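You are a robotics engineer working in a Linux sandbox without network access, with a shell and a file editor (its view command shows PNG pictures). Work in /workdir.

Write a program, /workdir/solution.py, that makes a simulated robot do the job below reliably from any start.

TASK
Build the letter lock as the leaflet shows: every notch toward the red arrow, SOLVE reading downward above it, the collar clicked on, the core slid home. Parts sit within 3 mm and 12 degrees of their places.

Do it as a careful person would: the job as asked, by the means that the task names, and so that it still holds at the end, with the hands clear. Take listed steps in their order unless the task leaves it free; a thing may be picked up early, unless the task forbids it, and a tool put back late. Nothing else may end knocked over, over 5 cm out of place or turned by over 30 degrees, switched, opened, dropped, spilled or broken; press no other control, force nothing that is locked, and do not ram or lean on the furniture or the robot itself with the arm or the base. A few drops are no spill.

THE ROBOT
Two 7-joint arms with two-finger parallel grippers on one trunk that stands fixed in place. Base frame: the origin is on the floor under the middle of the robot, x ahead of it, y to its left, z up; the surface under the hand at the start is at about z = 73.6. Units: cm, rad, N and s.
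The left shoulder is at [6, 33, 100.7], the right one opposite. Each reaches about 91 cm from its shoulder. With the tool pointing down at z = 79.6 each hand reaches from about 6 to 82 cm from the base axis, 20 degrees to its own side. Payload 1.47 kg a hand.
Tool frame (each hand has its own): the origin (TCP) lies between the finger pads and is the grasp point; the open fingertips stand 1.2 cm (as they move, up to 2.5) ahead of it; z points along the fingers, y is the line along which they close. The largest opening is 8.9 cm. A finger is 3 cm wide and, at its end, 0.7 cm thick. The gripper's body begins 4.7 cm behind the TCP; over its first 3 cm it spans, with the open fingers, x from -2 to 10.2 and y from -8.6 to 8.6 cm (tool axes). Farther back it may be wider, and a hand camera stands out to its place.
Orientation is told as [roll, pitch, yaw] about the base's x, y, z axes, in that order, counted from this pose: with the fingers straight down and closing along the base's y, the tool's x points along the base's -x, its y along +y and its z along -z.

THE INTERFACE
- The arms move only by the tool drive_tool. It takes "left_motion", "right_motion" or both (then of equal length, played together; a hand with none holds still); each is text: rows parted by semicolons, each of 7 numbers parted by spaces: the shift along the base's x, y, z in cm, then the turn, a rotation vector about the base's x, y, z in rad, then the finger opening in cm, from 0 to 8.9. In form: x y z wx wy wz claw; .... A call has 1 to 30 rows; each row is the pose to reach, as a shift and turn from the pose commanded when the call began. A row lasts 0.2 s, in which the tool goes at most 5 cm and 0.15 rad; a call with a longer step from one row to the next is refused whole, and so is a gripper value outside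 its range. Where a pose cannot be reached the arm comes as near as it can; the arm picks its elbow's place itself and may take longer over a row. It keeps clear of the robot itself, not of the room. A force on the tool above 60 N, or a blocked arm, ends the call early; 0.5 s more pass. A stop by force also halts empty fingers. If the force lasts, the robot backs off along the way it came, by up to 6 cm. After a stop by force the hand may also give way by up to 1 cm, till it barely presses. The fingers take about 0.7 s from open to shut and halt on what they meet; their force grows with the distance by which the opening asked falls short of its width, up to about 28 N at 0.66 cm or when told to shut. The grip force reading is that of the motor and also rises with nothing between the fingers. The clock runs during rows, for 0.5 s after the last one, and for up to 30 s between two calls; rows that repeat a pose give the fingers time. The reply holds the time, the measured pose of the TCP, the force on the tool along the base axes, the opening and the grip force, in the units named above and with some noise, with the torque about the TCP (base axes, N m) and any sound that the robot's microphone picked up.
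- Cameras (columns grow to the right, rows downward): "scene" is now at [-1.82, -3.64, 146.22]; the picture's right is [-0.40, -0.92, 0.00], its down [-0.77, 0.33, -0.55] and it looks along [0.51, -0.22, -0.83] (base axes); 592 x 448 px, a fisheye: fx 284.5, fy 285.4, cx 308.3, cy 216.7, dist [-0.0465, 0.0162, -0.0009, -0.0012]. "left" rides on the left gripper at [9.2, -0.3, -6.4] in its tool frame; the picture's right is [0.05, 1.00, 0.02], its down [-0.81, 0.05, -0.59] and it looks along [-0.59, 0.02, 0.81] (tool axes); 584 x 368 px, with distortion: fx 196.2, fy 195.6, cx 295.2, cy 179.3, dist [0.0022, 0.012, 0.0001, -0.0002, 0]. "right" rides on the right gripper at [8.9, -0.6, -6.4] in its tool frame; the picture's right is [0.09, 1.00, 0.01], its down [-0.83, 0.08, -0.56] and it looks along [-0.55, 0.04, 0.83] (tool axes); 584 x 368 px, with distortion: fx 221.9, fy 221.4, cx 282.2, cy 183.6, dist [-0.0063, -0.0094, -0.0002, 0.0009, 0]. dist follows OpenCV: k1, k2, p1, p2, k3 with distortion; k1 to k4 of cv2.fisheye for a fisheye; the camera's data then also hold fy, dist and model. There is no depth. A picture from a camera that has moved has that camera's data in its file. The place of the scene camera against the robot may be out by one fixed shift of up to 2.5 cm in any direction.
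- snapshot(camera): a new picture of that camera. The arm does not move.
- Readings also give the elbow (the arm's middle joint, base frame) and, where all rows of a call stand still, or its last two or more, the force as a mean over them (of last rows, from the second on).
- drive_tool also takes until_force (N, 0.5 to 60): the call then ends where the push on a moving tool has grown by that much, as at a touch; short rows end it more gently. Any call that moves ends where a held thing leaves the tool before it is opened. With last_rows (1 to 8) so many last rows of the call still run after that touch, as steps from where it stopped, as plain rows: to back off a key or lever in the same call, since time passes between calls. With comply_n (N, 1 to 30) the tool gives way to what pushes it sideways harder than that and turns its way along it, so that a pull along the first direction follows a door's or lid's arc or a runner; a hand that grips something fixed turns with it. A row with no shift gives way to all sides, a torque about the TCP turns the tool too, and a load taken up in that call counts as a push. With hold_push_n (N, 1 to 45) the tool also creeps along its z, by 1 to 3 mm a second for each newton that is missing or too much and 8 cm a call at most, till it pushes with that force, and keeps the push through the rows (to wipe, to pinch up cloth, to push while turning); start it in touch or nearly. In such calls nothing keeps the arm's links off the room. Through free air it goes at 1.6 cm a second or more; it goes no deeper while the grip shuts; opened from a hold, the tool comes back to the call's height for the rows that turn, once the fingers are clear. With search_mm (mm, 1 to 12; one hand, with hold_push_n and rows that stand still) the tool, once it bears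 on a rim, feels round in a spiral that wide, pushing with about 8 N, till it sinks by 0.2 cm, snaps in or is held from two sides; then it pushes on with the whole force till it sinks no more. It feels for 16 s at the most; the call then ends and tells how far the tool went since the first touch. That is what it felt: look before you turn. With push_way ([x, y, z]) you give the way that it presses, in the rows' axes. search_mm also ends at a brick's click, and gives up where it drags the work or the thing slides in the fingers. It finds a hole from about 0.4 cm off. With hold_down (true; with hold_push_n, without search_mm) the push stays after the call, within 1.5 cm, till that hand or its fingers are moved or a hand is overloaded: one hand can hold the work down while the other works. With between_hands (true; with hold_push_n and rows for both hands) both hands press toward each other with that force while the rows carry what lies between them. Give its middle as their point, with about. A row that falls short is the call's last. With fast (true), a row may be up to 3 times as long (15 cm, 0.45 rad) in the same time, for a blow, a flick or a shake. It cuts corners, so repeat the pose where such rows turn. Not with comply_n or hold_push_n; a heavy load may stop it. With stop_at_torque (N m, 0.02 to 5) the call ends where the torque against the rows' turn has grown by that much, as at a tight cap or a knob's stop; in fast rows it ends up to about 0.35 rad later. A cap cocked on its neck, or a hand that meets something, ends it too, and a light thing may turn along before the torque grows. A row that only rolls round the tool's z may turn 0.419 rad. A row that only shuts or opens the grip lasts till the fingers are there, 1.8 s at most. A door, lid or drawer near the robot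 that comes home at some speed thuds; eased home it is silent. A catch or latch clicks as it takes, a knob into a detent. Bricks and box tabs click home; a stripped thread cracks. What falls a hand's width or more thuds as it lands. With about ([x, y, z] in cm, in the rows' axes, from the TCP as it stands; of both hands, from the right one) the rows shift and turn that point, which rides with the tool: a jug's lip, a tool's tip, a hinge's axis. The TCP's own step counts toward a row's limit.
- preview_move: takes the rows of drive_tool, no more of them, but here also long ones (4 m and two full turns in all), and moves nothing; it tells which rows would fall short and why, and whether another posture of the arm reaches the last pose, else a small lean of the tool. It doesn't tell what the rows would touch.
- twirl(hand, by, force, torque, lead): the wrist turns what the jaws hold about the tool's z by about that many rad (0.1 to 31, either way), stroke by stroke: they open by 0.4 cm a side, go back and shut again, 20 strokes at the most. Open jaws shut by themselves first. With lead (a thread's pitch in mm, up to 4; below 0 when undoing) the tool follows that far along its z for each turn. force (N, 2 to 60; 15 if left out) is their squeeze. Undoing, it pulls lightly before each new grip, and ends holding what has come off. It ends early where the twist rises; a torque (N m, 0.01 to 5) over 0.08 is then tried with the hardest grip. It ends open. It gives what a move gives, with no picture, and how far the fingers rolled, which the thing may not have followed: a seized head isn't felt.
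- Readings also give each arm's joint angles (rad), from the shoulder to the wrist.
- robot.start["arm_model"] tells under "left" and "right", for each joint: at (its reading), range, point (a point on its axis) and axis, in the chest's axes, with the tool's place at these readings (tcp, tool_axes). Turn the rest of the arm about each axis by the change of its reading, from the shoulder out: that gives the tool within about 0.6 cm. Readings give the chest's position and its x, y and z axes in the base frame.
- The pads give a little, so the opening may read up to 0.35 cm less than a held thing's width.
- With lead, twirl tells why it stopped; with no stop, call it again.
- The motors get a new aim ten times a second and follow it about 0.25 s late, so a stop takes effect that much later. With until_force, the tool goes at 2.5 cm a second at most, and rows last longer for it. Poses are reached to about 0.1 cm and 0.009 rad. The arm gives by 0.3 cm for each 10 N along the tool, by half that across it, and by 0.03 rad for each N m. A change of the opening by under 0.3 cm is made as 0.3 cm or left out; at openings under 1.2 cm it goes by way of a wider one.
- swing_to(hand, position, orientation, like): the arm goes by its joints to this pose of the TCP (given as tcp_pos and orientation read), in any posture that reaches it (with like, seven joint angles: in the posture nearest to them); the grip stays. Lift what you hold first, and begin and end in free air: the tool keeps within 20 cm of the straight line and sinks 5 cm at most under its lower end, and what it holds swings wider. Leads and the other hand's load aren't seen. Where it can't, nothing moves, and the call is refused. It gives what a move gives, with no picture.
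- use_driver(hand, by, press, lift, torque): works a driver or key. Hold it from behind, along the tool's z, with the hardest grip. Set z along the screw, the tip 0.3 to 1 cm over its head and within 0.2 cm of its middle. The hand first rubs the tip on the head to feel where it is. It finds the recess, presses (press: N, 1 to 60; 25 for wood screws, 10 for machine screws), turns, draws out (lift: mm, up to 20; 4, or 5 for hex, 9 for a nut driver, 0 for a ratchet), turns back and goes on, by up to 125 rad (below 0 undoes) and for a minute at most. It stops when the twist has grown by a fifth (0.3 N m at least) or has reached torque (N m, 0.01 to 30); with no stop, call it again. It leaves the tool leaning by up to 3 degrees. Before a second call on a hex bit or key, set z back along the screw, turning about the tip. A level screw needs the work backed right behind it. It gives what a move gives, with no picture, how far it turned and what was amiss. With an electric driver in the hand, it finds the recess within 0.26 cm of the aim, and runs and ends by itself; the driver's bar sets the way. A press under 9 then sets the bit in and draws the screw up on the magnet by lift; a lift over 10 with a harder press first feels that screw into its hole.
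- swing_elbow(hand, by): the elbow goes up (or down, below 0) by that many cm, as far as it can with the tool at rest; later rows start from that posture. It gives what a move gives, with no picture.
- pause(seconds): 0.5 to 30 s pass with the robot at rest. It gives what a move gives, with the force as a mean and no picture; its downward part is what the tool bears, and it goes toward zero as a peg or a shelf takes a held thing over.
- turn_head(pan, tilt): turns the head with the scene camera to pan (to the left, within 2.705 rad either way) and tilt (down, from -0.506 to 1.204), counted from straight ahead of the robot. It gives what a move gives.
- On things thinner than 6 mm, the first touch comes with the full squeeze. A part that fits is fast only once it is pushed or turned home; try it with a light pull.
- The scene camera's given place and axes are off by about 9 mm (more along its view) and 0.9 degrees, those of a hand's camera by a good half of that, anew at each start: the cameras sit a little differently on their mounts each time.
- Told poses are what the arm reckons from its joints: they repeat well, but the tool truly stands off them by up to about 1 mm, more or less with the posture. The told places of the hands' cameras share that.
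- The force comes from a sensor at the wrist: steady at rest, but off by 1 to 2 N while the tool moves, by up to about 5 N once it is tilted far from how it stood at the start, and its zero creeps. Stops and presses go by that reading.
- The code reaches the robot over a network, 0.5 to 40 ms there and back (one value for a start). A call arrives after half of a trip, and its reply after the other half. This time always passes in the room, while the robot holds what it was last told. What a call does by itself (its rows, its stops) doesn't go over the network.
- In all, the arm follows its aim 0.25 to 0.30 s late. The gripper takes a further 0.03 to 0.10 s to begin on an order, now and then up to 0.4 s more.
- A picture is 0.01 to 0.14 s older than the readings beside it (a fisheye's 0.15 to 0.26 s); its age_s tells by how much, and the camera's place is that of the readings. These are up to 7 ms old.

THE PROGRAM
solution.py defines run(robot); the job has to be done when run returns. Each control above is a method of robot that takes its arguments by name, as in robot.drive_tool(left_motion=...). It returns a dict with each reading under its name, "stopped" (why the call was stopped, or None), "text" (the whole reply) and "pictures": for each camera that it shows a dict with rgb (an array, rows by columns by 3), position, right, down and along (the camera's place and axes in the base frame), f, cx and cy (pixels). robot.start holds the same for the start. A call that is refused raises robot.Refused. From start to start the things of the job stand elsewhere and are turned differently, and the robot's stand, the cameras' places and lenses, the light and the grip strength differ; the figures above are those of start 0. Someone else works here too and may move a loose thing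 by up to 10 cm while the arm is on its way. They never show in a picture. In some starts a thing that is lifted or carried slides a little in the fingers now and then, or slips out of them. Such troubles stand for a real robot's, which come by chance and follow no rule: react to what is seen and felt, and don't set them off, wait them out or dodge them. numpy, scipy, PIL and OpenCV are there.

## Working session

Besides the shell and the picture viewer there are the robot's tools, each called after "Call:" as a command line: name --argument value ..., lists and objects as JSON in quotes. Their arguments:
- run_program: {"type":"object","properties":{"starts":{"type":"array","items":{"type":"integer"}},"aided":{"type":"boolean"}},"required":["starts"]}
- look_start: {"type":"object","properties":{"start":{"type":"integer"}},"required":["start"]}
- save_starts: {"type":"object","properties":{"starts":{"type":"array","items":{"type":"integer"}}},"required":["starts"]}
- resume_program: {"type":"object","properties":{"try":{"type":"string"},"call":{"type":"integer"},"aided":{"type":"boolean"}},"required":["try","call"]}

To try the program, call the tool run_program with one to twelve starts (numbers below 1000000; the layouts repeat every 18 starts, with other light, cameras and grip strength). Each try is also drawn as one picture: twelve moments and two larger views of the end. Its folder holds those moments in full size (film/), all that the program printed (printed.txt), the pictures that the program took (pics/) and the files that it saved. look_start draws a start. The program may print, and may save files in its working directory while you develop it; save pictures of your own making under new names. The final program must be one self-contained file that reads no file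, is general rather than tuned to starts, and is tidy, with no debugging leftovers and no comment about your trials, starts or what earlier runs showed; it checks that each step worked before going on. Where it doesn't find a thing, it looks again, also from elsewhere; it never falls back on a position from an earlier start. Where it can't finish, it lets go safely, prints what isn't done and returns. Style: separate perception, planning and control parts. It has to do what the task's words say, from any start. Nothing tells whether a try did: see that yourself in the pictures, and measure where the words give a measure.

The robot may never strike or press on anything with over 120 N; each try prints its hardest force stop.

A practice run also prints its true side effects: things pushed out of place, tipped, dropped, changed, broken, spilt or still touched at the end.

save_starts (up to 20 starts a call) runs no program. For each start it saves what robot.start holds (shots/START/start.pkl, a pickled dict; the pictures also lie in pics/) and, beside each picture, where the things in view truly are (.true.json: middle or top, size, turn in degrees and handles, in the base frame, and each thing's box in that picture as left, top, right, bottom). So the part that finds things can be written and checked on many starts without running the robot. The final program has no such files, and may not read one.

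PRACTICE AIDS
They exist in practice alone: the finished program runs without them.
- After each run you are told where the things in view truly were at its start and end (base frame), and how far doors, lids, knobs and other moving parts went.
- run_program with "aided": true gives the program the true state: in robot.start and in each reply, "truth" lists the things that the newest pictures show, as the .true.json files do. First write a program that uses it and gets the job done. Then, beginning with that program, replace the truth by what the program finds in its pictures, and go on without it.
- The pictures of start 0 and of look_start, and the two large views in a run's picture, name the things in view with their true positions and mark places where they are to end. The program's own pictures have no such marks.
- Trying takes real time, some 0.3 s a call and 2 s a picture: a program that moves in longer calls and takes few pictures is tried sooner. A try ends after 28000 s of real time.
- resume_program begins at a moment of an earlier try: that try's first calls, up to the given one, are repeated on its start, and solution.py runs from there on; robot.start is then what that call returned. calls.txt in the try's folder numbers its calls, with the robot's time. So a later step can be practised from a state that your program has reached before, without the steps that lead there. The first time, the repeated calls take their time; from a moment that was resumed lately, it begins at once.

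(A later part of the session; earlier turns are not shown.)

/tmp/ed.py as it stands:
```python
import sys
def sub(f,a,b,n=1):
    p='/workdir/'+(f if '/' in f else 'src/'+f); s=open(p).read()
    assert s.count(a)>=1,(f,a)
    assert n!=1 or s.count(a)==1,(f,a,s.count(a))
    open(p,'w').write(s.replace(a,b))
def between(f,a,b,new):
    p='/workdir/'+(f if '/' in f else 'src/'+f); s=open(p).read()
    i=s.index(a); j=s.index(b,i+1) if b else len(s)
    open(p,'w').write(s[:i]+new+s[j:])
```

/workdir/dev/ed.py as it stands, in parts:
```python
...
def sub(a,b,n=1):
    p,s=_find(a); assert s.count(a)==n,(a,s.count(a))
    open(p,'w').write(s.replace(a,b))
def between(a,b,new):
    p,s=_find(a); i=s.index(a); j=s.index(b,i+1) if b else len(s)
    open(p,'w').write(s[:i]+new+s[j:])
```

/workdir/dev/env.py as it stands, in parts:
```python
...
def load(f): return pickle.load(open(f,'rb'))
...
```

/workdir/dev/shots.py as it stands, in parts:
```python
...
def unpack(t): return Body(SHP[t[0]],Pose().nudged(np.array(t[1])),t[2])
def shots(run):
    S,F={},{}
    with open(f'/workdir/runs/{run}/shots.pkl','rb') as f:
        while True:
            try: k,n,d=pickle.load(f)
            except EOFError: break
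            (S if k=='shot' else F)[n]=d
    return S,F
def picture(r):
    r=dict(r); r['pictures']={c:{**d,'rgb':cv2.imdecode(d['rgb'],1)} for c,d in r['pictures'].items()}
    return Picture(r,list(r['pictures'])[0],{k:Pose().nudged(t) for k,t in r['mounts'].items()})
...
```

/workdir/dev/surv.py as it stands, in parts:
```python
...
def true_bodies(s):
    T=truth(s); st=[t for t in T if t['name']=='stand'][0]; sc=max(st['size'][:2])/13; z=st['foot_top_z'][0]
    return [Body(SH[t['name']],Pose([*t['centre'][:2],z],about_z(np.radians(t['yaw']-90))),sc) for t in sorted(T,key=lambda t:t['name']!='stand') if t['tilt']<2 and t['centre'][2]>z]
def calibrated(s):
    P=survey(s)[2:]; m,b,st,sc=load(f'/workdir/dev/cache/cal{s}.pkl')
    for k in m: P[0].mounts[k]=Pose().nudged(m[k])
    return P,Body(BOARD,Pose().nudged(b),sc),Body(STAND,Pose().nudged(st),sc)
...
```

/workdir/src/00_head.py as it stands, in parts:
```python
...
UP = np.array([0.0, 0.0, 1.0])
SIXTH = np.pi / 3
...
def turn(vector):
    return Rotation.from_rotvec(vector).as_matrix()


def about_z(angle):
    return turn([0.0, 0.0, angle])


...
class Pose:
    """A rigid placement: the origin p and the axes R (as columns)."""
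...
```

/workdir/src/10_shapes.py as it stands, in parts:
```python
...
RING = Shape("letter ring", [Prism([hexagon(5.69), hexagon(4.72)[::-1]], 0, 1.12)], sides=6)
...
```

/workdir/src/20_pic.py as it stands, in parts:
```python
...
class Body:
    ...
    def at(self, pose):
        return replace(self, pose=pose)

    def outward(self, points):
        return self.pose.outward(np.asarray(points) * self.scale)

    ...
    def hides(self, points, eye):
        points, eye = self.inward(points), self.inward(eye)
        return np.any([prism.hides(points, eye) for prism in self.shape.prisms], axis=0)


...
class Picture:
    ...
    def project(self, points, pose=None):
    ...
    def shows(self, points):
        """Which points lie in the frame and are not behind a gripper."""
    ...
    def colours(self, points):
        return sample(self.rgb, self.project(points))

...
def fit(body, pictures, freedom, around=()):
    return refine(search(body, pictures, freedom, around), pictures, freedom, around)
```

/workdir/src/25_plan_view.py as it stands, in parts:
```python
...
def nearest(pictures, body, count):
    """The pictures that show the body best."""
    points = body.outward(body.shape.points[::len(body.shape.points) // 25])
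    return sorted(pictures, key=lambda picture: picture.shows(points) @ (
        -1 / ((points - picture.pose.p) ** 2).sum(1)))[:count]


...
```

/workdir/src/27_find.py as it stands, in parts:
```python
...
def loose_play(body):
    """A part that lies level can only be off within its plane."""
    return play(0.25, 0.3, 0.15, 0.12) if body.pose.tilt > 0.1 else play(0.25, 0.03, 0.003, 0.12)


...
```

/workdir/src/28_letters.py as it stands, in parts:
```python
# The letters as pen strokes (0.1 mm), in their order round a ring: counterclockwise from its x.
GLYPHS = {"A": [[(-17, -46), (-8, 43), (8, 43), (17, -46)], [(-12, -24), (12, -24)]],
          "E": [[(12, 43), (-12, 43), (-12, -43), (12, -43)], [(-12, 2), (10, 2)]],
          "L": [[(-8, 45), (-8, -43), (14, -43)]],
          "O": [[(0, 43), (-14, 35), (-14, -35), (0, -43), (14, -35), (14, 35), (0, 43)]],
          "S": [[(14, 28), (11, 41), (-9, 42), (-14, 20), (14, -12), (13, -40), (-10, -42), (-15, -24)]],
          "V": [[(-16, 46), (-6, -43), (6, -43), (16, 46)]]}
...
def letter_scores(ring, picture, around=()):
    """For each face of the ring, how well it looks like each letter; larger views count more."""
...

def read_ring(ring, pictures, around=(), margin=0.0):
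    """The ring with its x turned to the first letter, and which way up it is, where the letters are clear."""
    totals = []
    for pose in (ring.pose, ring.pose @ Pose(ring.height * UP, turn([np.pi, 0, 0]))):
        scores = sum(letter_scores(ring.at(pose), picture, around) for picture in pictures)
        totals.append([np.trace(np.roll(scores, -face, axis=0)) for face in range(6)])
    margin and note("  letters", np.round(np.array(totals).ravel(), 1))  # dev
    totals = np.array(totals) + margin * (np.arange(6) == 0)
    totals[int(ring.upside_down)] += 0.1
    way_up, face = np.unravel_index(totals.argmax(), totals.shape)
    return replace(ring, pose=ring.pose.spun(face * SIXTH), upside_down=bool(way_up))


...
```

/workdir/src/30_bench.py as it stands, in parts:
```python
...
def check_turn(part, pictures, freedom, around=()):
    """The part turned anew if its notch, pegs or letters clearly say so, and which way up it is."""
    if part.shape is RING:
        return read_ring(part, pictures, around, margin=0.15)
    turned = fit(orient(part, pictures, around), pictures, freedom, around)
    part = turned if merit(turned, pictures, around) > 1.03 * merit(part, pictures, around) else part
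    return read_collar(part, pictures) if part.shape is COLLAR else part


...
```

View /tmp/a.png

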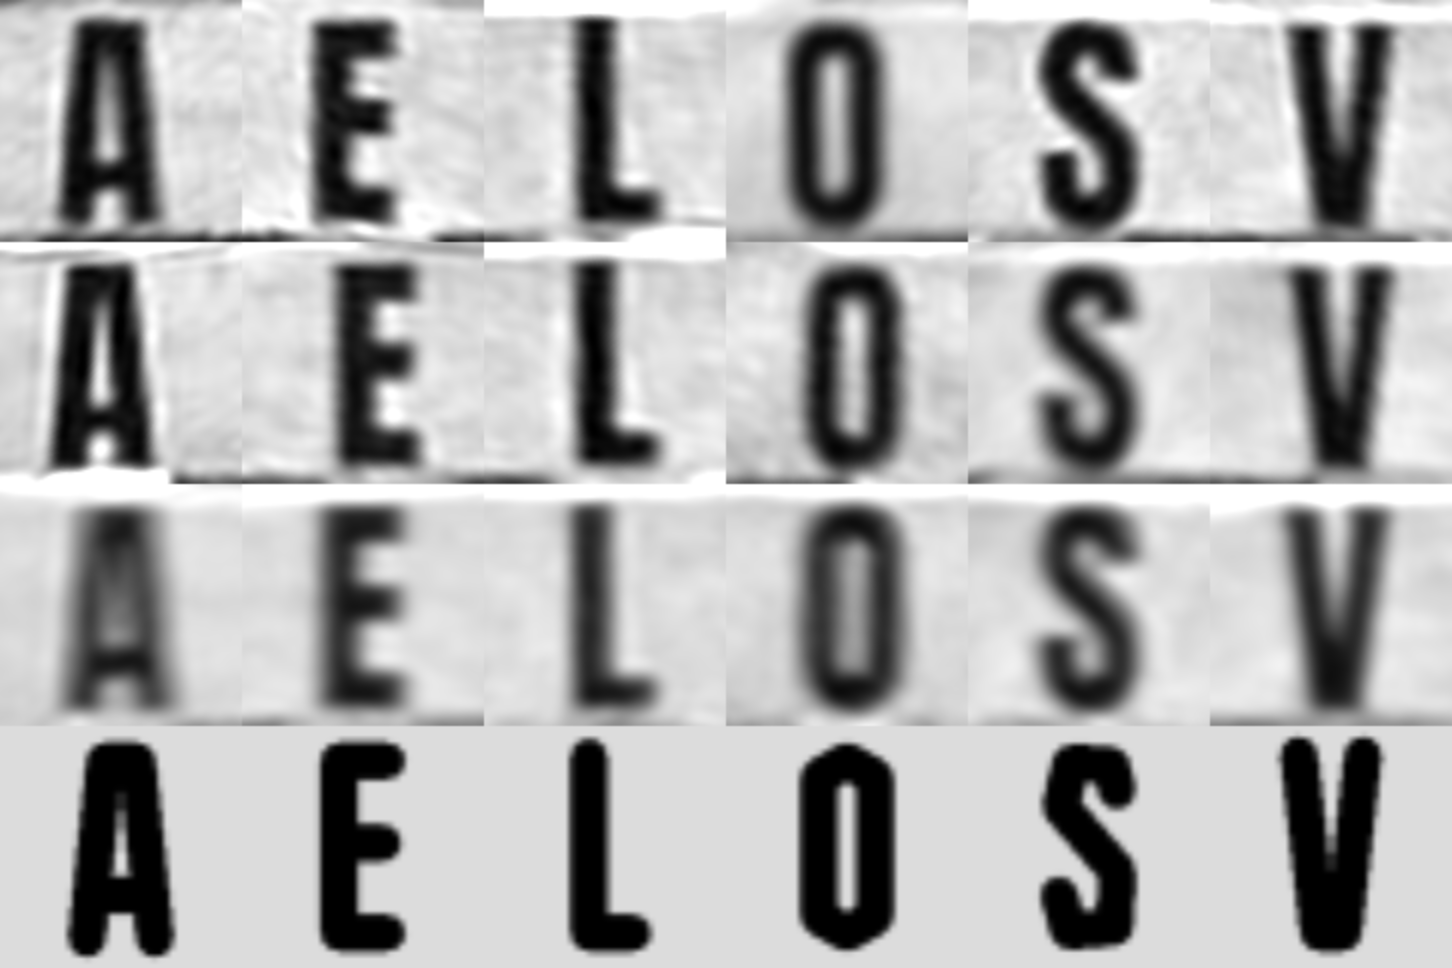

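```bash
cd /workdir && cat dev/shots.py dev/env.py dev/hooks.py dev/build.py dev/exp_flip.py dev/ed.py
```

```text
exec(open('/workdir/dev/env.py').read())
SHP={s.name:s for s in (STAND,BOARD,SPACER,TUMBLER,RING,COLLAR,CORE)}
def unpack(t): return Body(SHP[t[0]],Pose().nudged(np.array(t[1])),t[2])
def shots(run):
    S,F={},{}
    with open(f'/workdir/runs/{run}/shots.pkl','rb') as f:
        while True:
            try: k,n,d=pickle.load(f)
            except EOFError: break
            (S if k=='shot' else F)[n]=d
    return S,F
def picture(r):
    r=dict(r); r['pictures']={c:{**d,'rgb':cv2.imdecode(d['rgb'],1)} for c,d in r['pictures'].items()}
    return Picture(r,list(r['pictures'])[0],{k:Pose().nudged(t) for k,t in r['mounts'].items()})
if __name__=='__main__' and sys.argv[0].endswith('shots.py'):
    S,F=shots(sys.argv[1]); ims=[]; size=int(os.environ.get('SZ',450))
    for a in sys.argv[2:]:
        n=int(a.rstrip('fwn')); n=max(k for k in S if k<=n); p=picture(S[n]); B,A=([unpack(t) for t in x] for x in F.get(n,([],[])))
        if 'f' in a or not B: im=draw(p,[] if 'n' in a else B,size/368,around=A)
        else: im=draw(p,[] if 'n' in a else B,crop=replace(B[0],scale=B[0].scale*(2 if 'w' in a else 1.1)),around=A,size=size)
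        cv2.putText(im,str(n),(4,20),0,0.7,(255,255,255),2); ims.append(im)
    mont(ims,'/tmp/a.png',min(len(ims),1800//max(i.shape[1] for i in ims)))
import glob,pickle,time,json,sys,os
sys.path.insert(0,'/workdir/dev')
from mont import mont
for f in sorted(glob.glob('/workdir/src/*.py')): exec(compile(open(f).read(),f,'exec'))
np.set_printoptions(precision=3,suppress=True,linewidth=170)
def load(f): return pickle.load(open(f,'rb'))
def truth(s):
    T={}
    for c in ['scene','left','right']:
        for t in json.load(open(f'/workdir/shots/{s%18}/pics/000_{c}.true.json'))['things']: T[(t['name'],tuple(t['centre']))]=t
    N={'lock stand':'stand','spacer ring':'spacer','brass tumbler':'tumbler','letter ring':'ring'}
    return [{**t,'name':N[t['name']]} for t in T.values()]
def draw(pic,bodies,zoom=2,crop=None,around=(),size=None):
    im=pic.rgb[:,:,::-1].astype(np.uint8); o=np.zeros(2)
    if crop is not None:
        px=pic.project(crop.outward(crop.shape.points)); c=(px.max(0)+px.min(0))/2; r=np.ptp(px,axis=0).max()*0.62
        zoom=size/(2*r); o=c-r
        im=cv2.warpAffine(im,np.array([[zoom,0,-o[0]*zoom],[0,zoom,-o[1]*zoom]]),(size,size),flags=cv2.INTER_CUBIC)
    else: im=cv2.warpAffine(im,np.array([[zoom,0,0],[0,zoom,0.]]),(int(im.shape[1]*zoom),int(im.shape[0]*zoom)),flags=cv2.INTER_CUBIC)
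    for b in bodies:
        ol=Outline(b,pic,[a for a in list(around)+list(bodies) if a is not b])
        for p,e in zip((ol.pixels-o)*zoom,ol.evidence()):
            x,y=int(round(p[0])),int(round(p[1]))
            if 0<=x<im.shape[1]-1 and 0<=y<im.shape[0]-1: im[y:y+(2 if zoom>3 else 1),x:x+(2 if zoom>3 else 1)]=(255,255,0) if e>0.3 else (255,0,255)
    return np.ascontiguousarray(im if pic.camera=='scene' else im[::-1,::-1])
def note(*a): pass
def show(*a): pass
DBG=[]


# ---- development hooks
import pickle, time, base64, zlib
np.set_printoptions(precision=3, suppress=True, linewidth=200)
DBG = []
DEV = {"calls": 0, "shown": 0, "t0": time.time()}
def note(*a):
    with open("log.txt", "a") as f: print(f"[{DEV['calls']}]", *(f"{x:.3f}" if isinstance(x, (float, np.floating)) else x for x in a), file=f)
def record(rig, control, arguments, reply):
    DEV["calls"] += 1
    with open("replies.txt", "a") as f:
        f.write(f"[{DEV['calls']}] {control} { {k: v for k, v in arguments.items() if 'motion' not in k} } t={time.time()-DEV['t0']:.0f} :: " + " | ".join(reply["text"].splitlines()) + "\n")
    for key in reply:
        if "sound" in key or "hear" in key: note("SOUND", reply[key])
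    for t in reply.get("truth") or []:
        key = (t["name"], tuple(np.round(t["centre"], 1)))
        old = DEV.setdefault("truth", [])
        if not any(k[0] == key[0] and np.linalg.norm(np.subtract(k[1], key[1])) < 0.35 for k in old):
            old.append(key)
            if DEV["calls"] > 48 and min(np.linalg.norm(a.pose.p[:2] - key[1][:2]) for a in rig.arms.values() if a.load or 1) > (4 if any(a.load for a in rig.arms.values()) else 0): note("TRUTH", key[0], np.array(key[1]), t.get("yaw"), t.get("tilt"))
    if control == "snapshot":
        r = {k: v for k, v in rig.reading.items() if k not in ("text", "arm_model")}
        r["pictures"] = {c: {**d, "rgb": cv2.imencode(".jpg", np.asarray(d["rgb"]), [1, 97, cv2.IMWRITE_JPEG_SAMPLING_FACTOR, cv2.IMWRITE_JPEG_SAMPLING_FACTOR_444])[1]} for c, d in r["pictures"].items()}
        r["mounts"] = {k: m.twist for k, m in rig.mounts.items()}
        DEV["last"] = DEV["calls"]
        with open("shots.pkl", "ab") as f: pickle.dump(("shot", DEV["calls"], r), f)
def pack(b): return (b.shape.name, b.pose.twist.tolist(), float(b.scale))
def unpack(t): return Body({s.name: s for s in (STAND, BOARD, SPACER, TUMBLER, RING, COLLAR, CORE)}[t[0]], Pose().nudged(np.array(t[1])), t[2])
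def show(picture, bodies, around=()):
    with open("shots.pkl", "ab") as f: pickle.dump(("fit", DEV["last"], ([pack(b) for b in bodies], [pack(b) for b in around])), f)
def checkpoint(job):
    b = job.bench
    state = dict(board=pack(b.board), stand=pack(b.stand), leaflet=b.leaflet.twist.tolist(), box=b.box.twist.tolist(), loose=[pack(x) for x in b.loose], mounted=[pack(x) for x in b.mounted],
                 mounts={k: m.twist.tolist() for k, m in job.rig.mounts.items()}, arms={h: (a.aim.twist.tolist(), float(a.opening)) for h, a in job.arms.items()})
    with open("states.txt", "a") as f: f.write(repr((len(b.mounted), DEV["calls"], state)) + "\n")
    if len(b.mounted) >= STOP_AT: raise SystemExit
def restore(job):
    if not STATE: return False
    s = STATE
    job.bench = Bench(unpack(s["board"]), unpack(s["stand"]), Pose().nudged(np.array(s["leaflet"])), Pose().nudged(np.array(s["box"])), [unpack(x) for x in s["loose"]], [unpack(x) for x in s["mounted"]])
    job.planner = Planner(job.arms, job.bench)
    for k, t in s["mounts"].items(): job.rig.mounts[k] = Pose().nudged(np.array(t))
    for h, (t, o) in s["arms"].items(): job.arms[h].aim, job.arms[h].opening = Pose().nudged(np.array(t)), o
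    DEV["calls"] = CALL0
    return True
Arm.force = property(lambda self: np.array(self.rig.reading[f'{self.hand}_wrist_force']))
_run = run
def run(robot):
    try: _run(robot)
    except SystemExit: pass
    print("real time %.0f s, cpu %.0f s" % (time.time() - DEV["t0"], time.process_time()))
"""build.py final | dev [stop_at] | resume RUN STEP [stop_at]"""
import sys,glob,re,ast
src=''.join(open(f).read() for f in sorted(glob.glob('/workdir/src/*.py')))
mode=sys.argv[1]
if mode=='final':
    out=''.join(l for l in src.splitlines(True) if not l.rstrip().endswith('# dev'))
else:
    state,call=None,0; rest=sys.argv[2:]
    if mode=='resume':
        for l in open(f'/workdir/runs/{rest[0]}/states.txt'):
            n,c,s=ast.literal_eval(l)
            if n==int(rest[1]): state,call=s,c; break
        print('resume',rest[0],'call',call); rest=rest[2:]
    out=src+open('/workdir/dev/hooks.py').read()+f'STOP_AT={int(rest[0]) if rest else 99}\nCALL0={call}\nSTATE={state!r}\n'
import os
if os.environ.get('EXP'): out+=open(os.environ['EXP']).read()
compile(out,'solution.py','exec'); open('/workdir/solution.py','w').write(out)
# experiment: turn a ring and the collar upside down first, and let go of parts on the way now and then
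_carry=Job.carry_out; _check=check_turn; RNG=np.random.default_rng(); DEV["drop"]=0.0
def carry(self,step):
    global check_turn
    if self.bench is None:
        self.take_stock()
        check_turn=lambda part,*a: replace(_check(part,*a),upside_down=True)
        for st in (self.steps[8],self.steps[15])[:FLIPS]:
            try:
                for p in self.bench.lying(st.shape): p.upside_down=True
                arm=self.fetch(st); self.lay_down(arm,st); self.rig.look(arm.hand)
            except Trouble as e: note("TROUBLE exp",e)
        check_turn=_check
        self.planner.tried.clear(); self.take_stock(); checkpoint(self)
    DEV["drop"]=DROP if step.shape is not CORE else 0.7
    return _carry(self,step)
Job.carry_out=carry
_swing=Arm.swing
def swing(self,goal,joints):
    if self.load and RNG.random()<DEV["drop"]:
        DEV["drop"]=0
        Q=np.linspace(self.joints,joints,int(np.abs(joints-self.joints).sum()/0.06)+5); path=[self.chain.forward(q)[0] for q in Q[1:]]
        k=RNG.integers(0,len(path)-2)
        if k: self.drive(path[:k])
        note("TROUBLE-DROP",self.load.shape.name,self.aim.p)
        self.opening=min(self.gap+1.0,8.9); self.drive(path[k:k+3])
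    _swing(self,goal,joints)
Arm.swing=swing
FLIPS,DROP=2,0.2
import glob
def _find(a):
    hits=[p for p in sorted(glob.glob('/workdir/src/*.py'))+['/workdir/dev/hooks.py'] if a in open(p).read()]
    assert len(hits)==1,(a,hits)
    return hits[0],open(hits[0]).read()
def sub(a,b,n=1):
    p,s=_find(a); assert s.count(a)==n,(a,s.count(a))
    open(p,'w').write(s.replace(a,b))
def between(a,b,new):
    p,s=_find(a); i=s.index(a); j=s.index(b,i+1) if b else len(s)
    open(p,'w').write(s[:i]+new+s[j:])
```

```bash
cd /workdir && cat > dev/letters_test.py <<'EOF'
exec(open('/workdir/dev/shots.py').read())
D=[(run,n,kind,lean,picture(r),unpack(b),fl) for run,n,kind,lean,r,b,fl in load('/workdir/dev/cache/letters.pkl')]
def totals(ring,p):
    T=[]
    for pose in (ring.pose, ring.pose @ Pose(ring.height * UP, turn([np.pi, 0, 0]))):
        s=letter_scores(ring.at(pose),p); T.append([np.trace(np.roll(s,-f,axis=0)) for f in range(6)])
    return np.array(T)
def evaluate(verbose=False):
    R={}
    for run,n,kind,lean,p,ring,fl in D:
        T=totals(ring,p); top=T.max()+1e-6
        if fl: m=(T[1].max()-T[0].max(),)*2
        else: m=(T[0,0]-T[0,1:].max(),T[0,0]-T[1].max())
        R.setdefault((kind,'L' if lean>0.4 else '0'),[]).append((*m,top))
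        if verbose and min(m)/top<verbose: print(run,n,kind,round(lean,2),np.round(T.ravel(),1))
    for k in sorted(R):
        a=np.array(R[k]); rel=a[:,:2]/a[:,2:]
        print(k,len(a),'wrong',(a[:,:2]<=0).sum(0),'abs min',a[:,:2].min(0),'rel min',rel.min(0),'rel 15%',np.quantile(rel,.15,axis=0),'med',np.median(rel,0),'top',np.median(a[:,2]).round(1))
if sys.argv[0].endswith('letters_test.py'): evaluate(0.01)
EOF
time python3 dev/letters_test.py
```

```text
015_start8 231 held -0.75 [0. 0. 0. 0. 0. 0. 0. 0. 0. 0. 0. 0.]
015_start8 218 hover -0.75 [0. 0. 0. 0. 0. 0. 0. 0. 0. 0. 0. 0.]
015_start8 566 held 0.25 [6.2 5.8 5.8 4.8 5.3 6.  7.3 6.4 5.6 5.5 5.6 5.9]
015_start8 554 hover 0.25 [2.8 2.5 2.7 2.1 2.2 2.7 3.1 2.8 2.5 2.4 2.6 2.6]
022_start10 369 flip 0 [6.5 7.6 6.3 6.9 6.  5.8 7.6 6.2 6.4 6.  5.4 6. ]
022_start10 528 flip 0 [2.8 2.5 2.7 2.3 2.4 2.6 2.3 2.7 2.5 2.4 2.3 2.2]
022_start10 540 flip 0 [7.8 6.5 7.2 6.1 6.1 6.7 6.  7.5 6.2 6.4 6.  5.5]
022_start10 882 flip 0 [2.9 2.8 2.9 2.6 2.8 2.8 2.5 2.8 2.7 2.7 2.8 2.3]
022_start10 892 flip 0 [2.6 2.2 2.  2.2 2.4 2.4 2.6 2.2 2.2 2.3 2.4 2.2]
022_start7 235 flip 0 [5.2 4.6 5.  4.2 4.3 4.6 4.3 5.2 4.5 4.6 4.6 3.9]
022_start7 327 flip 0 [5.4 4.6 5.1 4.4 4.4 4.7 4.4 5.3 4.5 4.7 4.6 4. ]
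022_start7 339 flip 0 [9.8 7.8 9.  7.7 7.2 8.1 7.4 9.8 7.7 8.1 8.  6.6]
('flip', '0') 16 wrong [8 8] abs min [-0.316 -0.316] rel min [-0.04 -0.04] rel 15% [-0.027 -0.027] med [0.013 0.013] top 7.2
('held', '0') 31 wrong [1 2] abs min [ 0.    -1.141] rel min [ 0.    -0.156] rel 15% [0.081 0.091] med [0.116 0.137] top 7.0
('held', 'L') 26 wrong [0 0] abs min [1.333 0.625] rel min [0.12  0.065] rel 15% [0.144 0.092] med [0.177 0.152] top 11.6
('hover', '0') 31 wrong [1 2] abs min [ 0.    -0.349] rel min [ 0.    -0.112] rel 15% [0.024 0.061] med [0.05  0.074] top 2.4
('hover', 'L') 26 wrong [0 0] abs min [0.274 0.206] rel min [0.045 0.042] rel 15% [0.102 0.068] med [0.127 0.126] top 6.5
real	0m1.718s
user	0m1.735s
sys	0m0.180s
```

```bash
cd /workdir && SZ=440 python3 dev/shots.py 015_start8 566n 554n && cp /tmp/a.png /tmp/b1.png && SZ=440 python3 dev/shots.py 022_start7 339n 327n && cp /tmp/a.png /tmp/b2.png && python3 -c "
import cv2,numpy as np
cv2.imwrite('/tmp/a.png',np.hstack([cv2.imread('/tmp/b1.png'),cv2.imread('/tmp/b2.png')]))"
```

```text
(no output)
```

View /tmp/a.png

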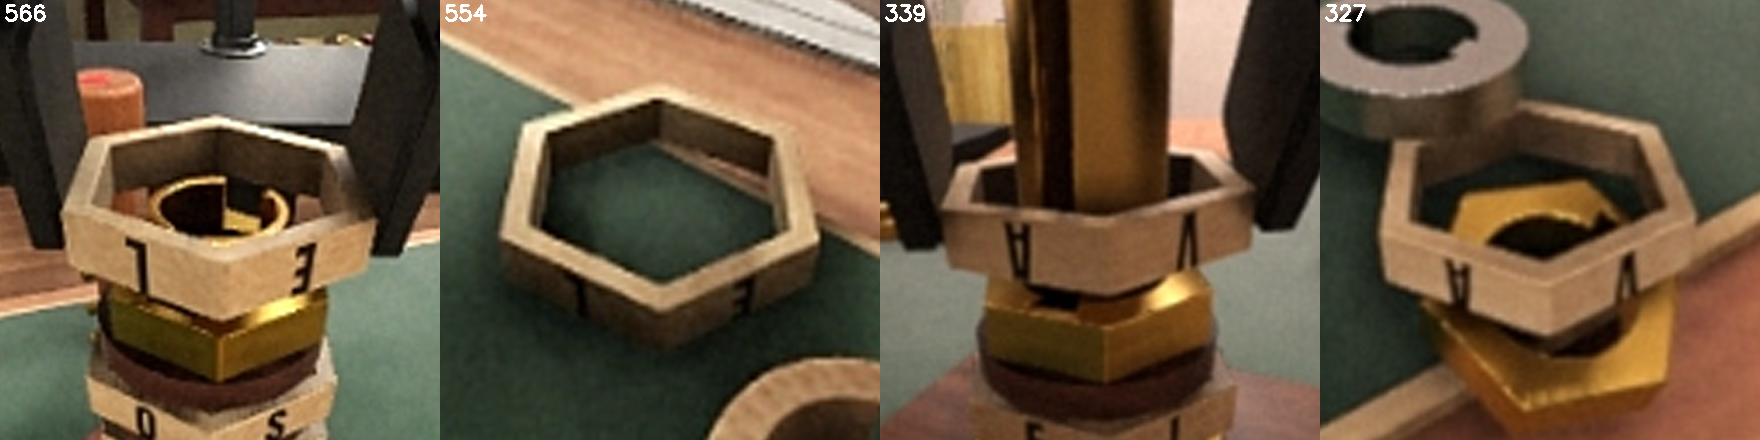

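```bash
cd /workdir && python3 - <<'EOF'
import pickle
D=pickle.load(open('/workdir/dev/cache/letters.pkl','rb'))
D=[(r,n,'flip',l,s,b,True) if (r,n) in (('015_start8',566),('015_start8',554)) else (r,n,k,l,s,b,f) for r,n,k,l,s,b,f in D if l>-0.5]
pickle.dump(D,open('/workdir/dev/cache/letters.pkl','wb'))
EOF
cat > /tmp/t.py <<'EOF'
exec(open('/workdir/dev/letters_test.py').read())
P=dict(w=16,h=50,sig=0.55,mx=4,my=3,up=0.45)
def glyph(letter):
    strokes = [np.int32(line) * np.int32([1, -1]) + 60 for line in GLYPHS[letter]]
    ink = cv2.polylines(np.zeros((121, 121), np.float32), strokes, False, 1, P['w'])
    ink[:60-P['h']]=0; ink[61+P['h']:]=0
    return cv2.resize(ink, (60, 60), interpolation=cv2.INTER_AREA)
across, up = np.meshgrid(np.linspace(-0.55, 0.55, 56), np.linspace(0.47, -0.47, 48))
patch = np.dstack([np.full_like(up, RING.width / 2), across, up + RING.height / 2])
cells=np.dstack(np.mgrid[-15:16,-15:16])
def faces(ring,picture):
    out={}
    for face in range(6):
        points = ring.outward(patch @ about_z(face * SIXTH).T)
        px=picture.project(points)
        sides=np.array([px[0,-1],px[-1,0]])-px[0,0]
        area=np.linalg.det(sides)
        if area<15 or not picture.shows(points[::47,::55].reshape(-1,3)).all(): continue
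        grey=cv2.remap(picture.rgb,px.astype(np.float32),None,cv2.INTER_LANCZOS4).mean(-1)
        ink = 1 - grey / (grey[:, [0,2,4,6,-7,-5,-3,-1]].mean(1, keepdims=True) + 1)
        out[face]=(area,ink,((cells@(sides[::-1]/[[47],[55]]))**2).sum(-1))
    return out
def score(f,g):
    area,ink,d2=f
    model=cv2.filter2D(g,-1,np.exp(-0.5*d2/P['sig']**2),borderType=cv2.BORDER_CONSTANT)
    model=np.pad(model,((0,0),(8,8)))[6-P['my']:54+P['my'],10-P['mx']:66+P['mx']]
    r=max(cv2.matchTemplate(model,ink,cv2.TM_CCOEFF_NORMED).max(),0)
    return -area/50*np.log(1-r*r)
def letter_scores(ring,picture):
    s=np.zeros((6,6))
    for face,f in faces(ring,picture).items():
        s[face]=[score(f,glyph(l)) for l in GLYPHS]
    return s
F={l:[] for l in GLYPHS}
for run,n,kind,lean,p,ring,fl in D:
    if not fl:
        for face,f in faces(ring,p).items(): F[list(GLYPHS)[face]].append(f)
def total(ls=GLYPHS): return sum(score(f,g) for l in ls for g in [glyph(l)] for f in F[l])
if __name__=='__main__' and len(sys.argv)==1:
  evaluate(); print(total())
  for k,vs in dict(sig=[.35,.45,.55,.65,.8],w=[12,14,16,18],h=[48,49,50,51,52],mx=[2,3,4,5,6,8],my=[1,2,3,4,5,6]).items():
    r=[]
    for v in vs: P[k]=v; r.append(total())
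    print(k,vs,np.round(r)); P[k]=vs[np.argmax(r)]
  evaluate()
EOF
time python3 /tmp/t.py
```

```text
('flip', '0') 18 wrong [0 0] abs min [0.725 0.725] rel min [0.126 0.126] rel 15% [0.275 0.275] med [0.353 0.353] top 20.2
('held', '0') 29 wrong [0 0] abs min [2.683 1.509] rel min [0.504 0.283] rel 15% [0.577 0.39 ] med [0.633 0.477] top 22.6
('held', 'L') 26 wrong [0 0] abs min [13.564  9.809] rel min [0.572 0.344] rel 15% [0.629 0.4  ] med [0.664 0.493] top 34.2
('hover', '0') 29 wrong [0 0] abs min [0.413 0.167] rel min [0.139 0.087] rel 15% [0.235 0.174] med [0.359 0.285] top 5.0
('hover', 'L') 26 wrong [0 0] abs min [6.773 2.993] rel min [0.442 0.209] rel 15% [0.559 0.343] med [0.599 0.456] top 18.2
2279.200596193683
sig [0.35, 0.45, 0.55, 0.65, 0.8] [2009. 2176. 2279. 2300. 2186.]
w [12, 14, 16, 18] [1994. 2184. 2300. 2257.]
h [48, 49, 50, 51, 52] [2239. 2279. 2300. 2304. 2305.]
mx [2, 3, 4, 5, 6, 8] [2153. 2270. 2305. 2314. 2315. 2315.]
my [1, 2, 3, 4, 5, 6] [2185. 2280. 2315. 2331. 2342. 2350.]
('flip', '0') 18 wrong [0 0] abs min [0.943 0.943] rel min [0.132 0.132] rel 15% [0.257 0.257] med [0.333 0.333] top 20.1
('held', '0') 29 wrong [0 0] abs min [2.627 1.614] rel min [0.492 0.302] rel 15% [0.569 0.39 ] med [0.617 0.483] top 22.2
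('held', 'L') 26 wrong [0 0] abs min [12.401  8.862] rel min [0.582 0.322] rel 15% [0.611 0.406] med [0.653 0.49 ] top 34.6
('hover', '0') 29 wrong [0 0] abs min [0.574 0.337] rel min [0.169 0.139] rel 15% [0.285 0.204] med [0.386 0.292] top 5.8
('hover', 'L') 26 wrong [0 0] abs min [6.431 2.652] rel min [0.492 0.194] rel 15% [0.527 0.352] med [0.592 0.449] top 19.7
real	0m11.045s
user	0m11.098s
sys	0m0.144s
```

```bash
cd /workdir && cat > /tmp/t2.py <<'EOF'
import sys; sys.argv.append('x')
exec(open('/tmp/t.py').read())
P.update(sig=0.62,w=16,h=51,mx=5,my=6)
GLYPHS["O"]=[[(-7, 42), (-15, 32), (-15, -32), (-7, -42), (7,-42),(15, -32), (15, 32), (7, 42),(-7,42)]]
for it in range(3):
  for l in GLYPHS:
    best=total([l])
    for line in GLYPHS[l]:
        for i in range(len(line)):
            for d in ((1,0),(-1,0),(0,1),(0,-1)):
                for step in (2,1):
                  while True:
                    old=line[i]; line[i]=(old[0]+step*d[0],old[1]+step*d[1]); t=total([l])
                    if t>best*1.002: best=t
                    else: line[i]=old; break
    if it==2: print(l,len(F[l]),round(best),GLYPHS[l])
  print(total())
evaluate(0.2)
ims=[1-cv2.resize(glyph(l),(240,240)) for l in GLYPHS]; cv2.imwrite('/tmp/a.png',np.hstack(ims)*220)
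pickle.dump(GLYPHS,open('/tmp/glyphs.pkl','wb'))
EOF
time python3 /tmp/t2.py
```

```text
2585.351517218523
2604.5141535429543
A 40 484 [[(-17, -46), (-9, 45), (8, 47), (17, -46)], [(-11, -28), (12, -26)]]
E 44 563 [[(12, 41), (-12, 43), (-12, -43), (14, -43)], [(-12, 0), (11, 2)]]
L 34 390 [[(-7, 49), (-7, -47), (17, -43)]]
O 32 374 [[(-11, 42), (-17, 34), (-17, -34), (-9, -44), (11, -42), (14, -32), (14, 32), (7, 42), (-7, 42)]]
S 36 393 [[(16, 30), (10, 41), (-12, 42), (-16, 20), (16, -13), (15, -42), (-13, -42), (-15, -21)]]
V 34 407 [[(-18, 46), (-6, -45), (4, -45), (16, 46)]]
2610.384013562007
015_start8 455 hover -0.25 [2.3 0.9 1.  1.6 1.4 1.6 1.5 0.9 1.2 1.5 1.8 1.2]
015_start15 328 hover -0.0 [4.9 2.2 2.8 2.1 1.5 2.2 2.5 4.  1.8 2.7 2.  1.8]
019_start22 453 hover -0.0 [4.3 3.3 3.5 3.  2.2 2.9 3.4 3.2 2.6 2.4 2.2 3.2]
('flip', '0') 18 wrong [0 0] abs min [1.78 1.78] rel min [0.238 0.238] rel 15% [0.299 0.299] med [0.4 0.4] top 22.2
('held', '0') 29 wrong [0 0] abs min [3.87  2.474] rel min [0.545 0.362] rel 15% [0.604 0.462] med [0.674 0.52 ] top 23.0
('held', 'L') 26 wrong [0 0] abs min [18.413 11.085] rel min [0.624 0.348] rel 15% [0.669 0.403] med [0.71  0.558] top 37.5
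('hover', '0') 29 wrong [0 0] abs min [0.51  0.444] rel min [0.187 0.184] rel 15% [0.271 0.244] med [0.428 0.357] top 5.8
('hover', 'L') 26 wrong [0 0] abs min [6.562 4.87 ] rel min [0.463 0.298] rel 15% [0.59  0.358] med [0.619 0.464] top 20.7[ WARN:0@28.605] global loadsave.cpp:1063 imwrite_ Unsupported depth image for selected encoder is fallbacked to CV_8U.

real	0m28.745s
user	0m28.773s
sys	0m0.172s
```

```bash
cd /workdir && python3 - <<'EOF'
exec(open('dev/ed.py').read())
between('GLYPHS = {','def read_ring','''GLYPHS = {"A": [[(-17, -46), (-8, 46), (8, 46), (17, -46)], [(-12, -27), (12, -27)]],
          "E": [[(13, 43), (-12, 43), (-12, -43), (14, -43)], [(-12, 1), (11, 1)]],
          "L": [[(-7, 49), (-7, -47)], [(-7, -44), (17, -44)]],
          "O": [[(-8, 43), (-15, 33), (-15, -33), (-8, -43), (8, -43), (15, -33), (15, 33), (8, 43), (-8, 43)]],
          "S": [[(16, 28), (11, 42), (-11, 42), (-16, 20), (16, -14), (14, -42), (-12, -42), (-15, -21)]],
          "V": [[(-17, 46), (-5, -45), (5, -45), (17, 46)]]}


def glyph(letter):
    """The letter's ink on the middle of a ring's face, in cells of 0.2 mm."""
    strokes = [np.int32(line) * np.int32([1, -1]) + np.int32([66, 51]) for line in GLYPHS[letter]]
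    ink = cv2.polylines(np.zeros((103, 133), np.float32), strokes, False, 1, 16)
    return cv2.resize(np.pad(ink, ((9, 9), (0, 0))), (66, 60), interpolation=cv2.INTER_AREA)


def letter_scores(ring, picture, around=()):
    """For each face of the ring, how likely each letter is; larger and closer matches count more."""
    across, up = np.meshgrid(np.linspace(-0.55, 0.55, 56), np.linspace(0.47, -0.47, 48))
    patch = np.dstack([np.full_like(up, RING.width / 2), across, up + RING.height / 2])
    scores = np.zeros((6, 6))
    for face in range(6):
        points = ring.outward(patch @ about_z(face * SIXTH).T)
        corners = points[::47, ::55].reshape(-1, 3)
        sides = picture.project(corners[1:3]) - picture.project(corners[0])
        area = np.linalg.det(sides)
        if area < 15 or not picture.shows(corners).all() or any(b.hides(corners, picture.pose.p).any() for b in around):
            continue
        grey = picture.colours(points).mean(-1)
        ink = 1 - grey / (grey[:, np.r_[:7, -7:0]].mean(1, keepdims=True) + 1)
        pixels_away = np.dstack(np.meshgrid(np.arange(-15, 16) / 55, np.arange(-15, 16) / 47)) @ sides
        blur = np.exp(-(pixels_away ** 2).sum(-1))
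        for i, letter in enumerate(GLYPHS):
            model = cv2.filter2D(glyph(letter), -1, blur, borderType=cv2.BORDER_CONSTANT)
            likeness = np.clip(cv2.matchTemplate(model, ink, cv2.TM_CCOEFF_NORMED).max(), 0, 0.999)
            scores[face, i] = -area / 50 * np.log(1 - likeness ** 2)
    return scores


''')
sub('totals[int(ring.upside_down)] += 0.1','totals[int(ring.upside_down)] += 0.3')
sub('margin=0.15','margin=0.3')
EOF
python3 dev/letters_test.py; cat dev/bench_test.py dev/par.sh dev/surv.py dev/drops.py dev/drop_test.py
```

```text
('flip', '0') 18 wrong [0 0] abs min [1.298 1.298] rel min [0.167 0.167] rel 15% [0.296 0.296] med [0.369 0.369] top 23.3
('held', '0') 29 wrong [0 0] abs min [4.057 2.734] rel min [0.504 0.366] rel 15% [0.564 0.428] med [0.651 0.479] top 23.1
('held', 'L') 26 wrong [0 0] abs min [19.302 12.823] rel min [0.599 0.359] rel 15% [0.654 0.422] med [0.7   0.506] top 38.0
('hover', '0') 29 wrong [0 0] abs min [0.391 0.409] rel min [0.157 0.173] rel 15% [0.213 0.212] med [0.376 0.316] top 5.9
('hover', 'L') 26 wrong [0 0] abs min [6.075 4.634] rel min [0.418 0.284] rel 15% [0.551 0.339] med [0.597 0.452] top 21.4
exec(open('/workdir/dev/surv.py').read())
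for s in map(int,sys.argv[1:]):
    P=survey(s)[2:]; t0=time.time(); DBG.clear(); b=find_bench(P); T=truth(s); o=[]
    for t in T:
        if t['name']=='stand': continue
        x=min(b.loose,key=lambda x:np.linalg.norm(x.pose.outward(x.height/2*UP)-t['centre'])); d=np.linalg.norm(x.pose.outward(x.height/2*UP)-t['centre'])
        dy=abs(np.degrees(wrap(x.pose.yaw-np.radians(t['yaw']-90))))
        if x.shape is not SH[t['name']] or d>0.3 or abs(np.degrees(x.pose.tilt)-t['tilt'])>3 or dy>8 or x.upside_down: o.append((t['name'],x.shape.name,round(d,2),t['tilt'],round(np.degrees(x.pose.tilt)),round(dy),x.upside_down))
    print(s,len(b.loose),[(x.shape.name,round(float(b.board.inward(x.pose.p)[2]),2),round(np.degrees(x.pose.tilt))) for x in b.lying(COLLAR,CORE)],o,'%.0fs'%(time.time()-t0),['%s %.2f/%.1f'%(x.shape.name[:3],s,a) for s,a,x in DBG if 0.24<s<0.37 and a>1.8 and not b.threaded(x)])
#!/bin/bash
export OMP_NUM_THREADS=1 OPENBLAS_NUM_THREADS=1
python3 $1 0 1 2 3 4 5 6 7 8 > /tmp/o1 2>&1 &
python3 $1 9 10 11 12 13 14 15 16 17 > /tmp/o2 2>&1
wait; cat /tmp/o1 /tmp/o2
exec(open('/workdir/dev/env.py').read())
def survey(s):
    f=f'/workdir/runs/{"009" if s<12 else "010"}_start{s}/log.pkl'
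    log=load(f); mounts={c:Pose() for c in ('left','right','scene')}
    return [Picture(r,list(r['pictures'])[0],mounts) for r in log]
SH={'stand':STAND,'spacer':SPACER,'tumbler':TUMBLER,'ring':RING}
def true_bodies(s):
    T=truth(s); st=[t for t in T if t['name']=='stand'][0]; sc=max(st['size'][:2])/13; z=st['foot_top_z'][0]
    return [Body(SH[t['name']],Pose([*t['centre'][:2],z],about_z(np.radians(t['yaw']-90))),sc) for t in sorted(T,key=lambda t:t['name']!='stand') if t['tilt']<2 and t['centre'][2]>z]
def calibrated(s):
    P=survey(s)[2:]; m,b,st,sc=load(f'/workdir/dev/cache/cal{s}.pkl')
    for k in m: P[0].mounts[k]=Pose().nudged(m[k])
    return P,Body(BOARD,Pose().nudged(b),sc),Body(STAND,Pose().nudged(st),sc)
ALL={x.name:x for x in (SPACER,TUMBLER,RING,COLLAR,CORE)}
def found(s,sc):
    F,L,B=load(f'/workdir/dev/cache/found{s}.pkl')
    return [Body(ALL[n],Pose().nudged(t),sc) for n,t in F],Pose().nudged(L),Pose().nudged(B)
exec(open('/workdir/dev/shots.py').read())
import ast
NM={'spacer ring':'spacer','brass tumbler':'tumbler','letter ring':'letter ring','lock collar':'collar','toothed core':'core'}
def bench_of(s): return Bench(unpack(s["board"]), unpack(s["stand"]), Pose().nudged(np.array(s["leaflet"])), Pose().nudged(np.array(s["box"])), [unpack(x) for x in s["loose"]], [unpack(x) for x in s["mounted"]])
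def surveys(run):
    S,F=shots(run); out=[]
    for l in open(f'/workdir/runs/{run}/states.txt'):
        n,c,s=ast.literal_eval(l); ks=[k for k in sorted(S) if c-42<k<=c]
        T={}
        for k in ks:
            for t in S[k].get('truth') or []:
                if t['name'] in NM and not any(np.linalg.norm(np.subtract(o['centre'],t['centre']))<0.3 and o['name']==NM[t['name']] for o in T.values()): T[len(T)]={**t,'name':NM[t['name']]}
        out.append((c,[picture(S[k]) for k in ks],bench_of(s),list(T.values())))
    return out
def compare(loose,T):
    miss=[];used=[]
    for t in T:
        m=[b for b in loose if b.shape.name==t['name'] and np.linalg.norm(b.pose.outward(b.height/2*UP)-t['centre'])<(0.4 if t['name']!='core' else 0.8) and min(abs(np.degrees(b.pose.tilt)-t['tilt']),abs(180-np.degrees(b.pose.tilt)-t['tilt']))<7]
        if m: used.append(m[0])
        else: miss.append(t)
    names={t['name'] for t in T}
    return miss,[b for b in loose if b not in used and b.shape.name in names]
RUNS=[f'018_start{s}' for s in (0,4,6,7,11,13)]
exec(open('/workdir/dev/drops.py').read())
for run in sys.argv[1:]:
    run='018_start'+run
    for c,P,b,T in surveys(run)[1:]:
        t0=time.time(); DBG.clear(); b.loose=find_loose(P,b)
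        miss,extra=compare(b.loose,T); z=b.board.pose.p[2]
        print(run,c,'found',len(b.loose),'collar',[(x.pose.p.round(1).tolist(),round(np.degrees(x.pose.tilt))) for x in b.lying(COLLAR)],'%.0fs'%(time.time()-t0),'marginal',['%s %.2f/%.1f'%(x.shape.name[:3],s,a) for s,a,x in DBG if 0.26<s<0.37 and a>1.8 and not b.threaded(x)])
        for t in miss: print('   MISS',t['name'],np.array(t['centre'])-[0,0,z],t['tilt'])
        for x in extra: print('   extra',x.shape.name,(x.pose.outward(x.height/2*UP)-[0,0,z]).round(1),round(np.degrees(x.pose.tilt)),'%.2f'%support(x,nearest(P,x,3),[b.stand]))
```

```bash
cd /workdir; bash dev/par.sh dev/bench_test.py; grep -n "placed\|TROUBLE" runs/022_start7/log.txt | sed -n 8,40p | cut -c1-170; grep -n "placed\|TROUBLE" runs/018_start13/log.txt | tail -8 | cut -c1-170
```

```text
0 17 [('core', 0.0, 0), ('collar', 0.0, 0)] [('ring', 'letter ring', np.float64(0.08), 0, 0, 180, False)] 29s []
1 17 [('core', 0.0, 0), ('collar', 0.0, 0)] [('tumbler', 'tumbler', np.float64(0.34), 0, 0, 0, False), ('ring', 'letter ring', np.float64(0.06), 0, 0, 120, False)] 28s []
2 17 [('core', 0.0, 0), ('collar', 0.0, 0)] [('ring', 'letter ring', np.float64(0.07), 0, 0, 180, False)] 31s []
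3 17 [('core', 0.0, 0), ('collar', 0.0, 0)] [('ring', 'letter ring', np.float64(0.09), 0, 0, 120, False), ('ring', 'letter ring', np.float64(0.07), 0, 0, 120, False), ('ring', 'letter ring', np.float64(0.15), 0, 0, 180, False)] 32s []
4 17 [('core', 0.0, 0), ('collar', 0.0, 0)] [] 31s []
5 17 [('core', 0.0, 0), ('collar', 0.0, 0)] [] 31s []
6 17 [('core', 0.0, 0), ('collar', -0.25, 24)] [('ring', 'letter ring', np.float64(0.11), 0, 0, 121, False)] 35s []
7 17 [('core', 0.0, 0), ('collar', 0.0, 0)] [] 30s []
8 17 [('core', 0.0, 0), ('collar', 0.0, 0)] [] 29s []
9 17 [('core', 0.0, 0), ('collar', 0.0, 0)] [] 26s []
10 17 [('core', 0.0, 0), ('collar', -0.08, 30)] [] 30s []
11 17 [('core', 0.0, 0), ('collar', 0.0, 0)] [('ring', 'letter ring', np.float64(0.07), 0, 0, 60, False), ('ring', 'letter ring', np.float64(0.07), 0, 0, 60, False)] 32s []
12 17 [('core', 0.0, 0), ('collar', 0.0, 0)] [] 27s []
13 17 [('core', 0.0, 0), ('collar', 0.0, 0)] [] 33s ['spa 0.35/12.5']
14 17 [('core', 0.0, 0), ('collar', 0.0, 0)] [('ring', 'letter ring', np.float64(0.09), 0, 0, 120, False), ('ring', 'letter ring', np.float64(0.07), 0, 0, 60, False)] 32s []
15 17 [('collar', 0.0, 0), ('core', -0.34, 57)] [] 33s []
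16 17 [('core', 0.0, 0), ('collar', 0.0, 0)] [] 29s []
17 17 [('core', 0.0, 0), ('collar', 0.0, 0)] [('ring', 'letter ring', np.float64(0.11), 0, 0, 60, False)] 31s []
116:[388] TROUBLE tumbler 3 the tumbler is not between the fingers
129:[459]   placed [ 0.02   0.091  0.057 -0.011 -0.004 -0.   ] 0.530 0.533
138:[475] TROUBLE ring L the letter ring is not between the fingers
142:[521]   placed [-0.071  0.055  0.004  0.001 -0.027  0.037] 0.246 0.271
146:[564]   placed [-0.091  0.062  0.014 -0.002 -0.018  0.047] 0.229 0.289
155:[579] TROUBLE ring L the right hand did not arrive (stopped in row 9 (right hand): the force on the tool changed by as much as was asked; the commanded pose now lies 
156:[581] TROUBLE-DROP letter ring [ 54.335 -27.89   98.841]
158:[582] TROUBLE ring L the letter ring is not between the fingers
162:[628]   placed [-0.085  0.043 -0.051  0.007 -0.024  0.032] 0.250 0.288
166:[671]   placed [-0.124  0.002 -0.004 -0.021 -0.019  0.031] 0.235 0.295
175:[686] TROUBLE ring L the right hand did not arrive (stopped in row 10 (right hand): the force on the tool changed by as much as was asked; the commanded pose now lies
182:[742]   placed [-0.136  0.041  0.033 -0.013 -0.018  0.041] 0.264 0.274
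186:[788]   placed [-0.061  0.08  -0.03  -0.011  0.001  0.006] 0.245 0.306
195:[803] TROUBLE ring L the right hand did not arrive (stopped in row 10 (right hand): the force on the tool changed by as much as was asked; the commanded pose now lies
202:[856]   placed [-0.116  0.03  -0.089 -0.006 -0.008 -0.147] 0.279 0.290
206:[902]   placed [-0.123 -0.004 -0.089 -0.012 -0.018 -0.01 ] 0.270 0.274
215:[917] TROUBLE ring L the letter ring is not between the fingers
219:[963]   placed [-0.113  0.06   4.228  0.012 -0.031  0.269] 0.342 0.342
224:[1006]   placed [-0.242  0.054  5.342 -0.004 -0.004  0.247] 0.346 0.346
229:[1010] TROUBLE ring L the letter ring is no longer where it was
233:[1056]   placed [-0.076 -0.117 -0.07   0.006 -0.027 -0.044] 0.270 0.346
237:[1102]   placed [-0.044  0.14   4.737 -0.042 -0.038  0.273] 0.358 0.358
46:[181] TROUBLE-DROP letter ring [50.092 -7.116 96.167]
55:[237] TROUBLE-DROP letter ring [52.355  5.529 96.095]
61:[250] TROUBLE-DROP tumbler [52.521 25.185 96.115]
67:[263] TROUBLE-DROP spacer [46.659 24.331 96.832]
79:[323] TROUBLE-DROP letter ring [54.301  2.123 96.069]
87:[333] TROUBLE exp the spacer is not between the fingers
91:[349] TROUBLE-DROP tumbler [52.156 13.114 96.097]
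96:[363] TROUBLE-DROP core [ 54.645  11.751 107.847]
```

```bash
cd /workdir && cat > /tmp/t.py <<'EOF'
exec(open('/workdir/dev/surv.py').read())
new=(letter_scores,glyph,GLYPHS); ns=dict(globals()); exec(open('/workdir/bak/022/28_letters.py').read() if os.path.exists('/workdir/bak/022/28_letters.py') else open('/workdir/bak/022/src/28_letters.py').read(),ns)
bad=[0,0]; n=0
for s in range(18):
    P,board,stand=calibrated(s)
    for b in true_bodies(s):
        if b.shape is RING:
            b=replace(b,scale=board.scale); b=fit(b.at(Pose([*b.pose.p[:2],board.pose.p[2]],b.pose.R)),nearest(P,b,3),loose_play(b),[stand]); n+=1
            for i,f in enumerate((letter_scores,ns['letter_scores'])):
                T=[]
                for pose in (b.pose, b.pose @ Pose(b.height * UP, turn([np.pi, 0, 0]))):
                    sc=sum(f(b.at(pose),p,[stand]) for p in P); T+=[np.trace(np.roll(sc,-k,axis=0)) for k in range(6)]
                if np.argmax(T)!=0:
                    bad[i]+=1
                    if i==0: print(s,np.round(T,1))
print(n,bad)
EOF
python3 /tmp/t.py
```

```text
0 [2.4 2.2 2.3 2.5 1.9 2.2 2.2 2.4 2.1 2.4 1.8 2. ]
2 [5.3 3.9 4.1 5.5 5.4 5.  4.8 3.5 4.7 5.5 4.9 4.5]
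3 [6.1 5.9 5.2 5.4 6.4 5.9 4.3 5.  5.5 5.2 5.4 5.6]
3 [3.3 2.8 3.1 3.5 3.2 3.3 3.  2.5 2.6 3.  3.4 3.2]
6 [4.6 3.7 4.  4.5 4.7 4.2 3.1 3.1 4.  4.3 4.1 3.7]
8 [1.2 0.9 1.1 0.8 1.1 1.1 1.1 1.2 1.  0.9 1.1 0.9]
11 [1.7 1.7 1.4 1.7 1.  1.4 1.9 1.8 1.4 1.7 1.5 1.5]
11 [1.8 1.9 1.7 1.6 1.6 1.6 1.5 1.4 1.  0.9 1.4 1.6]
11 [1.  1.1 0.9 0.7 0.8 1.2 1.2 1.1 1.3 1.2 1.  1.2]
11 [2.  1.9 2.  1.6 1.6 1.8 1.7 2.  1.8 1.9 1.5 1.6]
14 [2.4 1.8 2.  2.3 2.7 2.4 1.9 1.9 2.2 2.6 2.1 2. ]
14 [4.7 4.7 4.6 4.2 4.5 4.  4.4 4.2 4.2 4.  4.1 4.7]
16 [4.1 3.  3.3 2.6 3.6 3.3 3.3 4.1 3.2 3.2 3.3 2.6]
17 [3.7 3.9 2.5 2.6 3.8 4.  3.2 3.8 4.2 3.7 3.5 3.9]
90 [14, 21]
```

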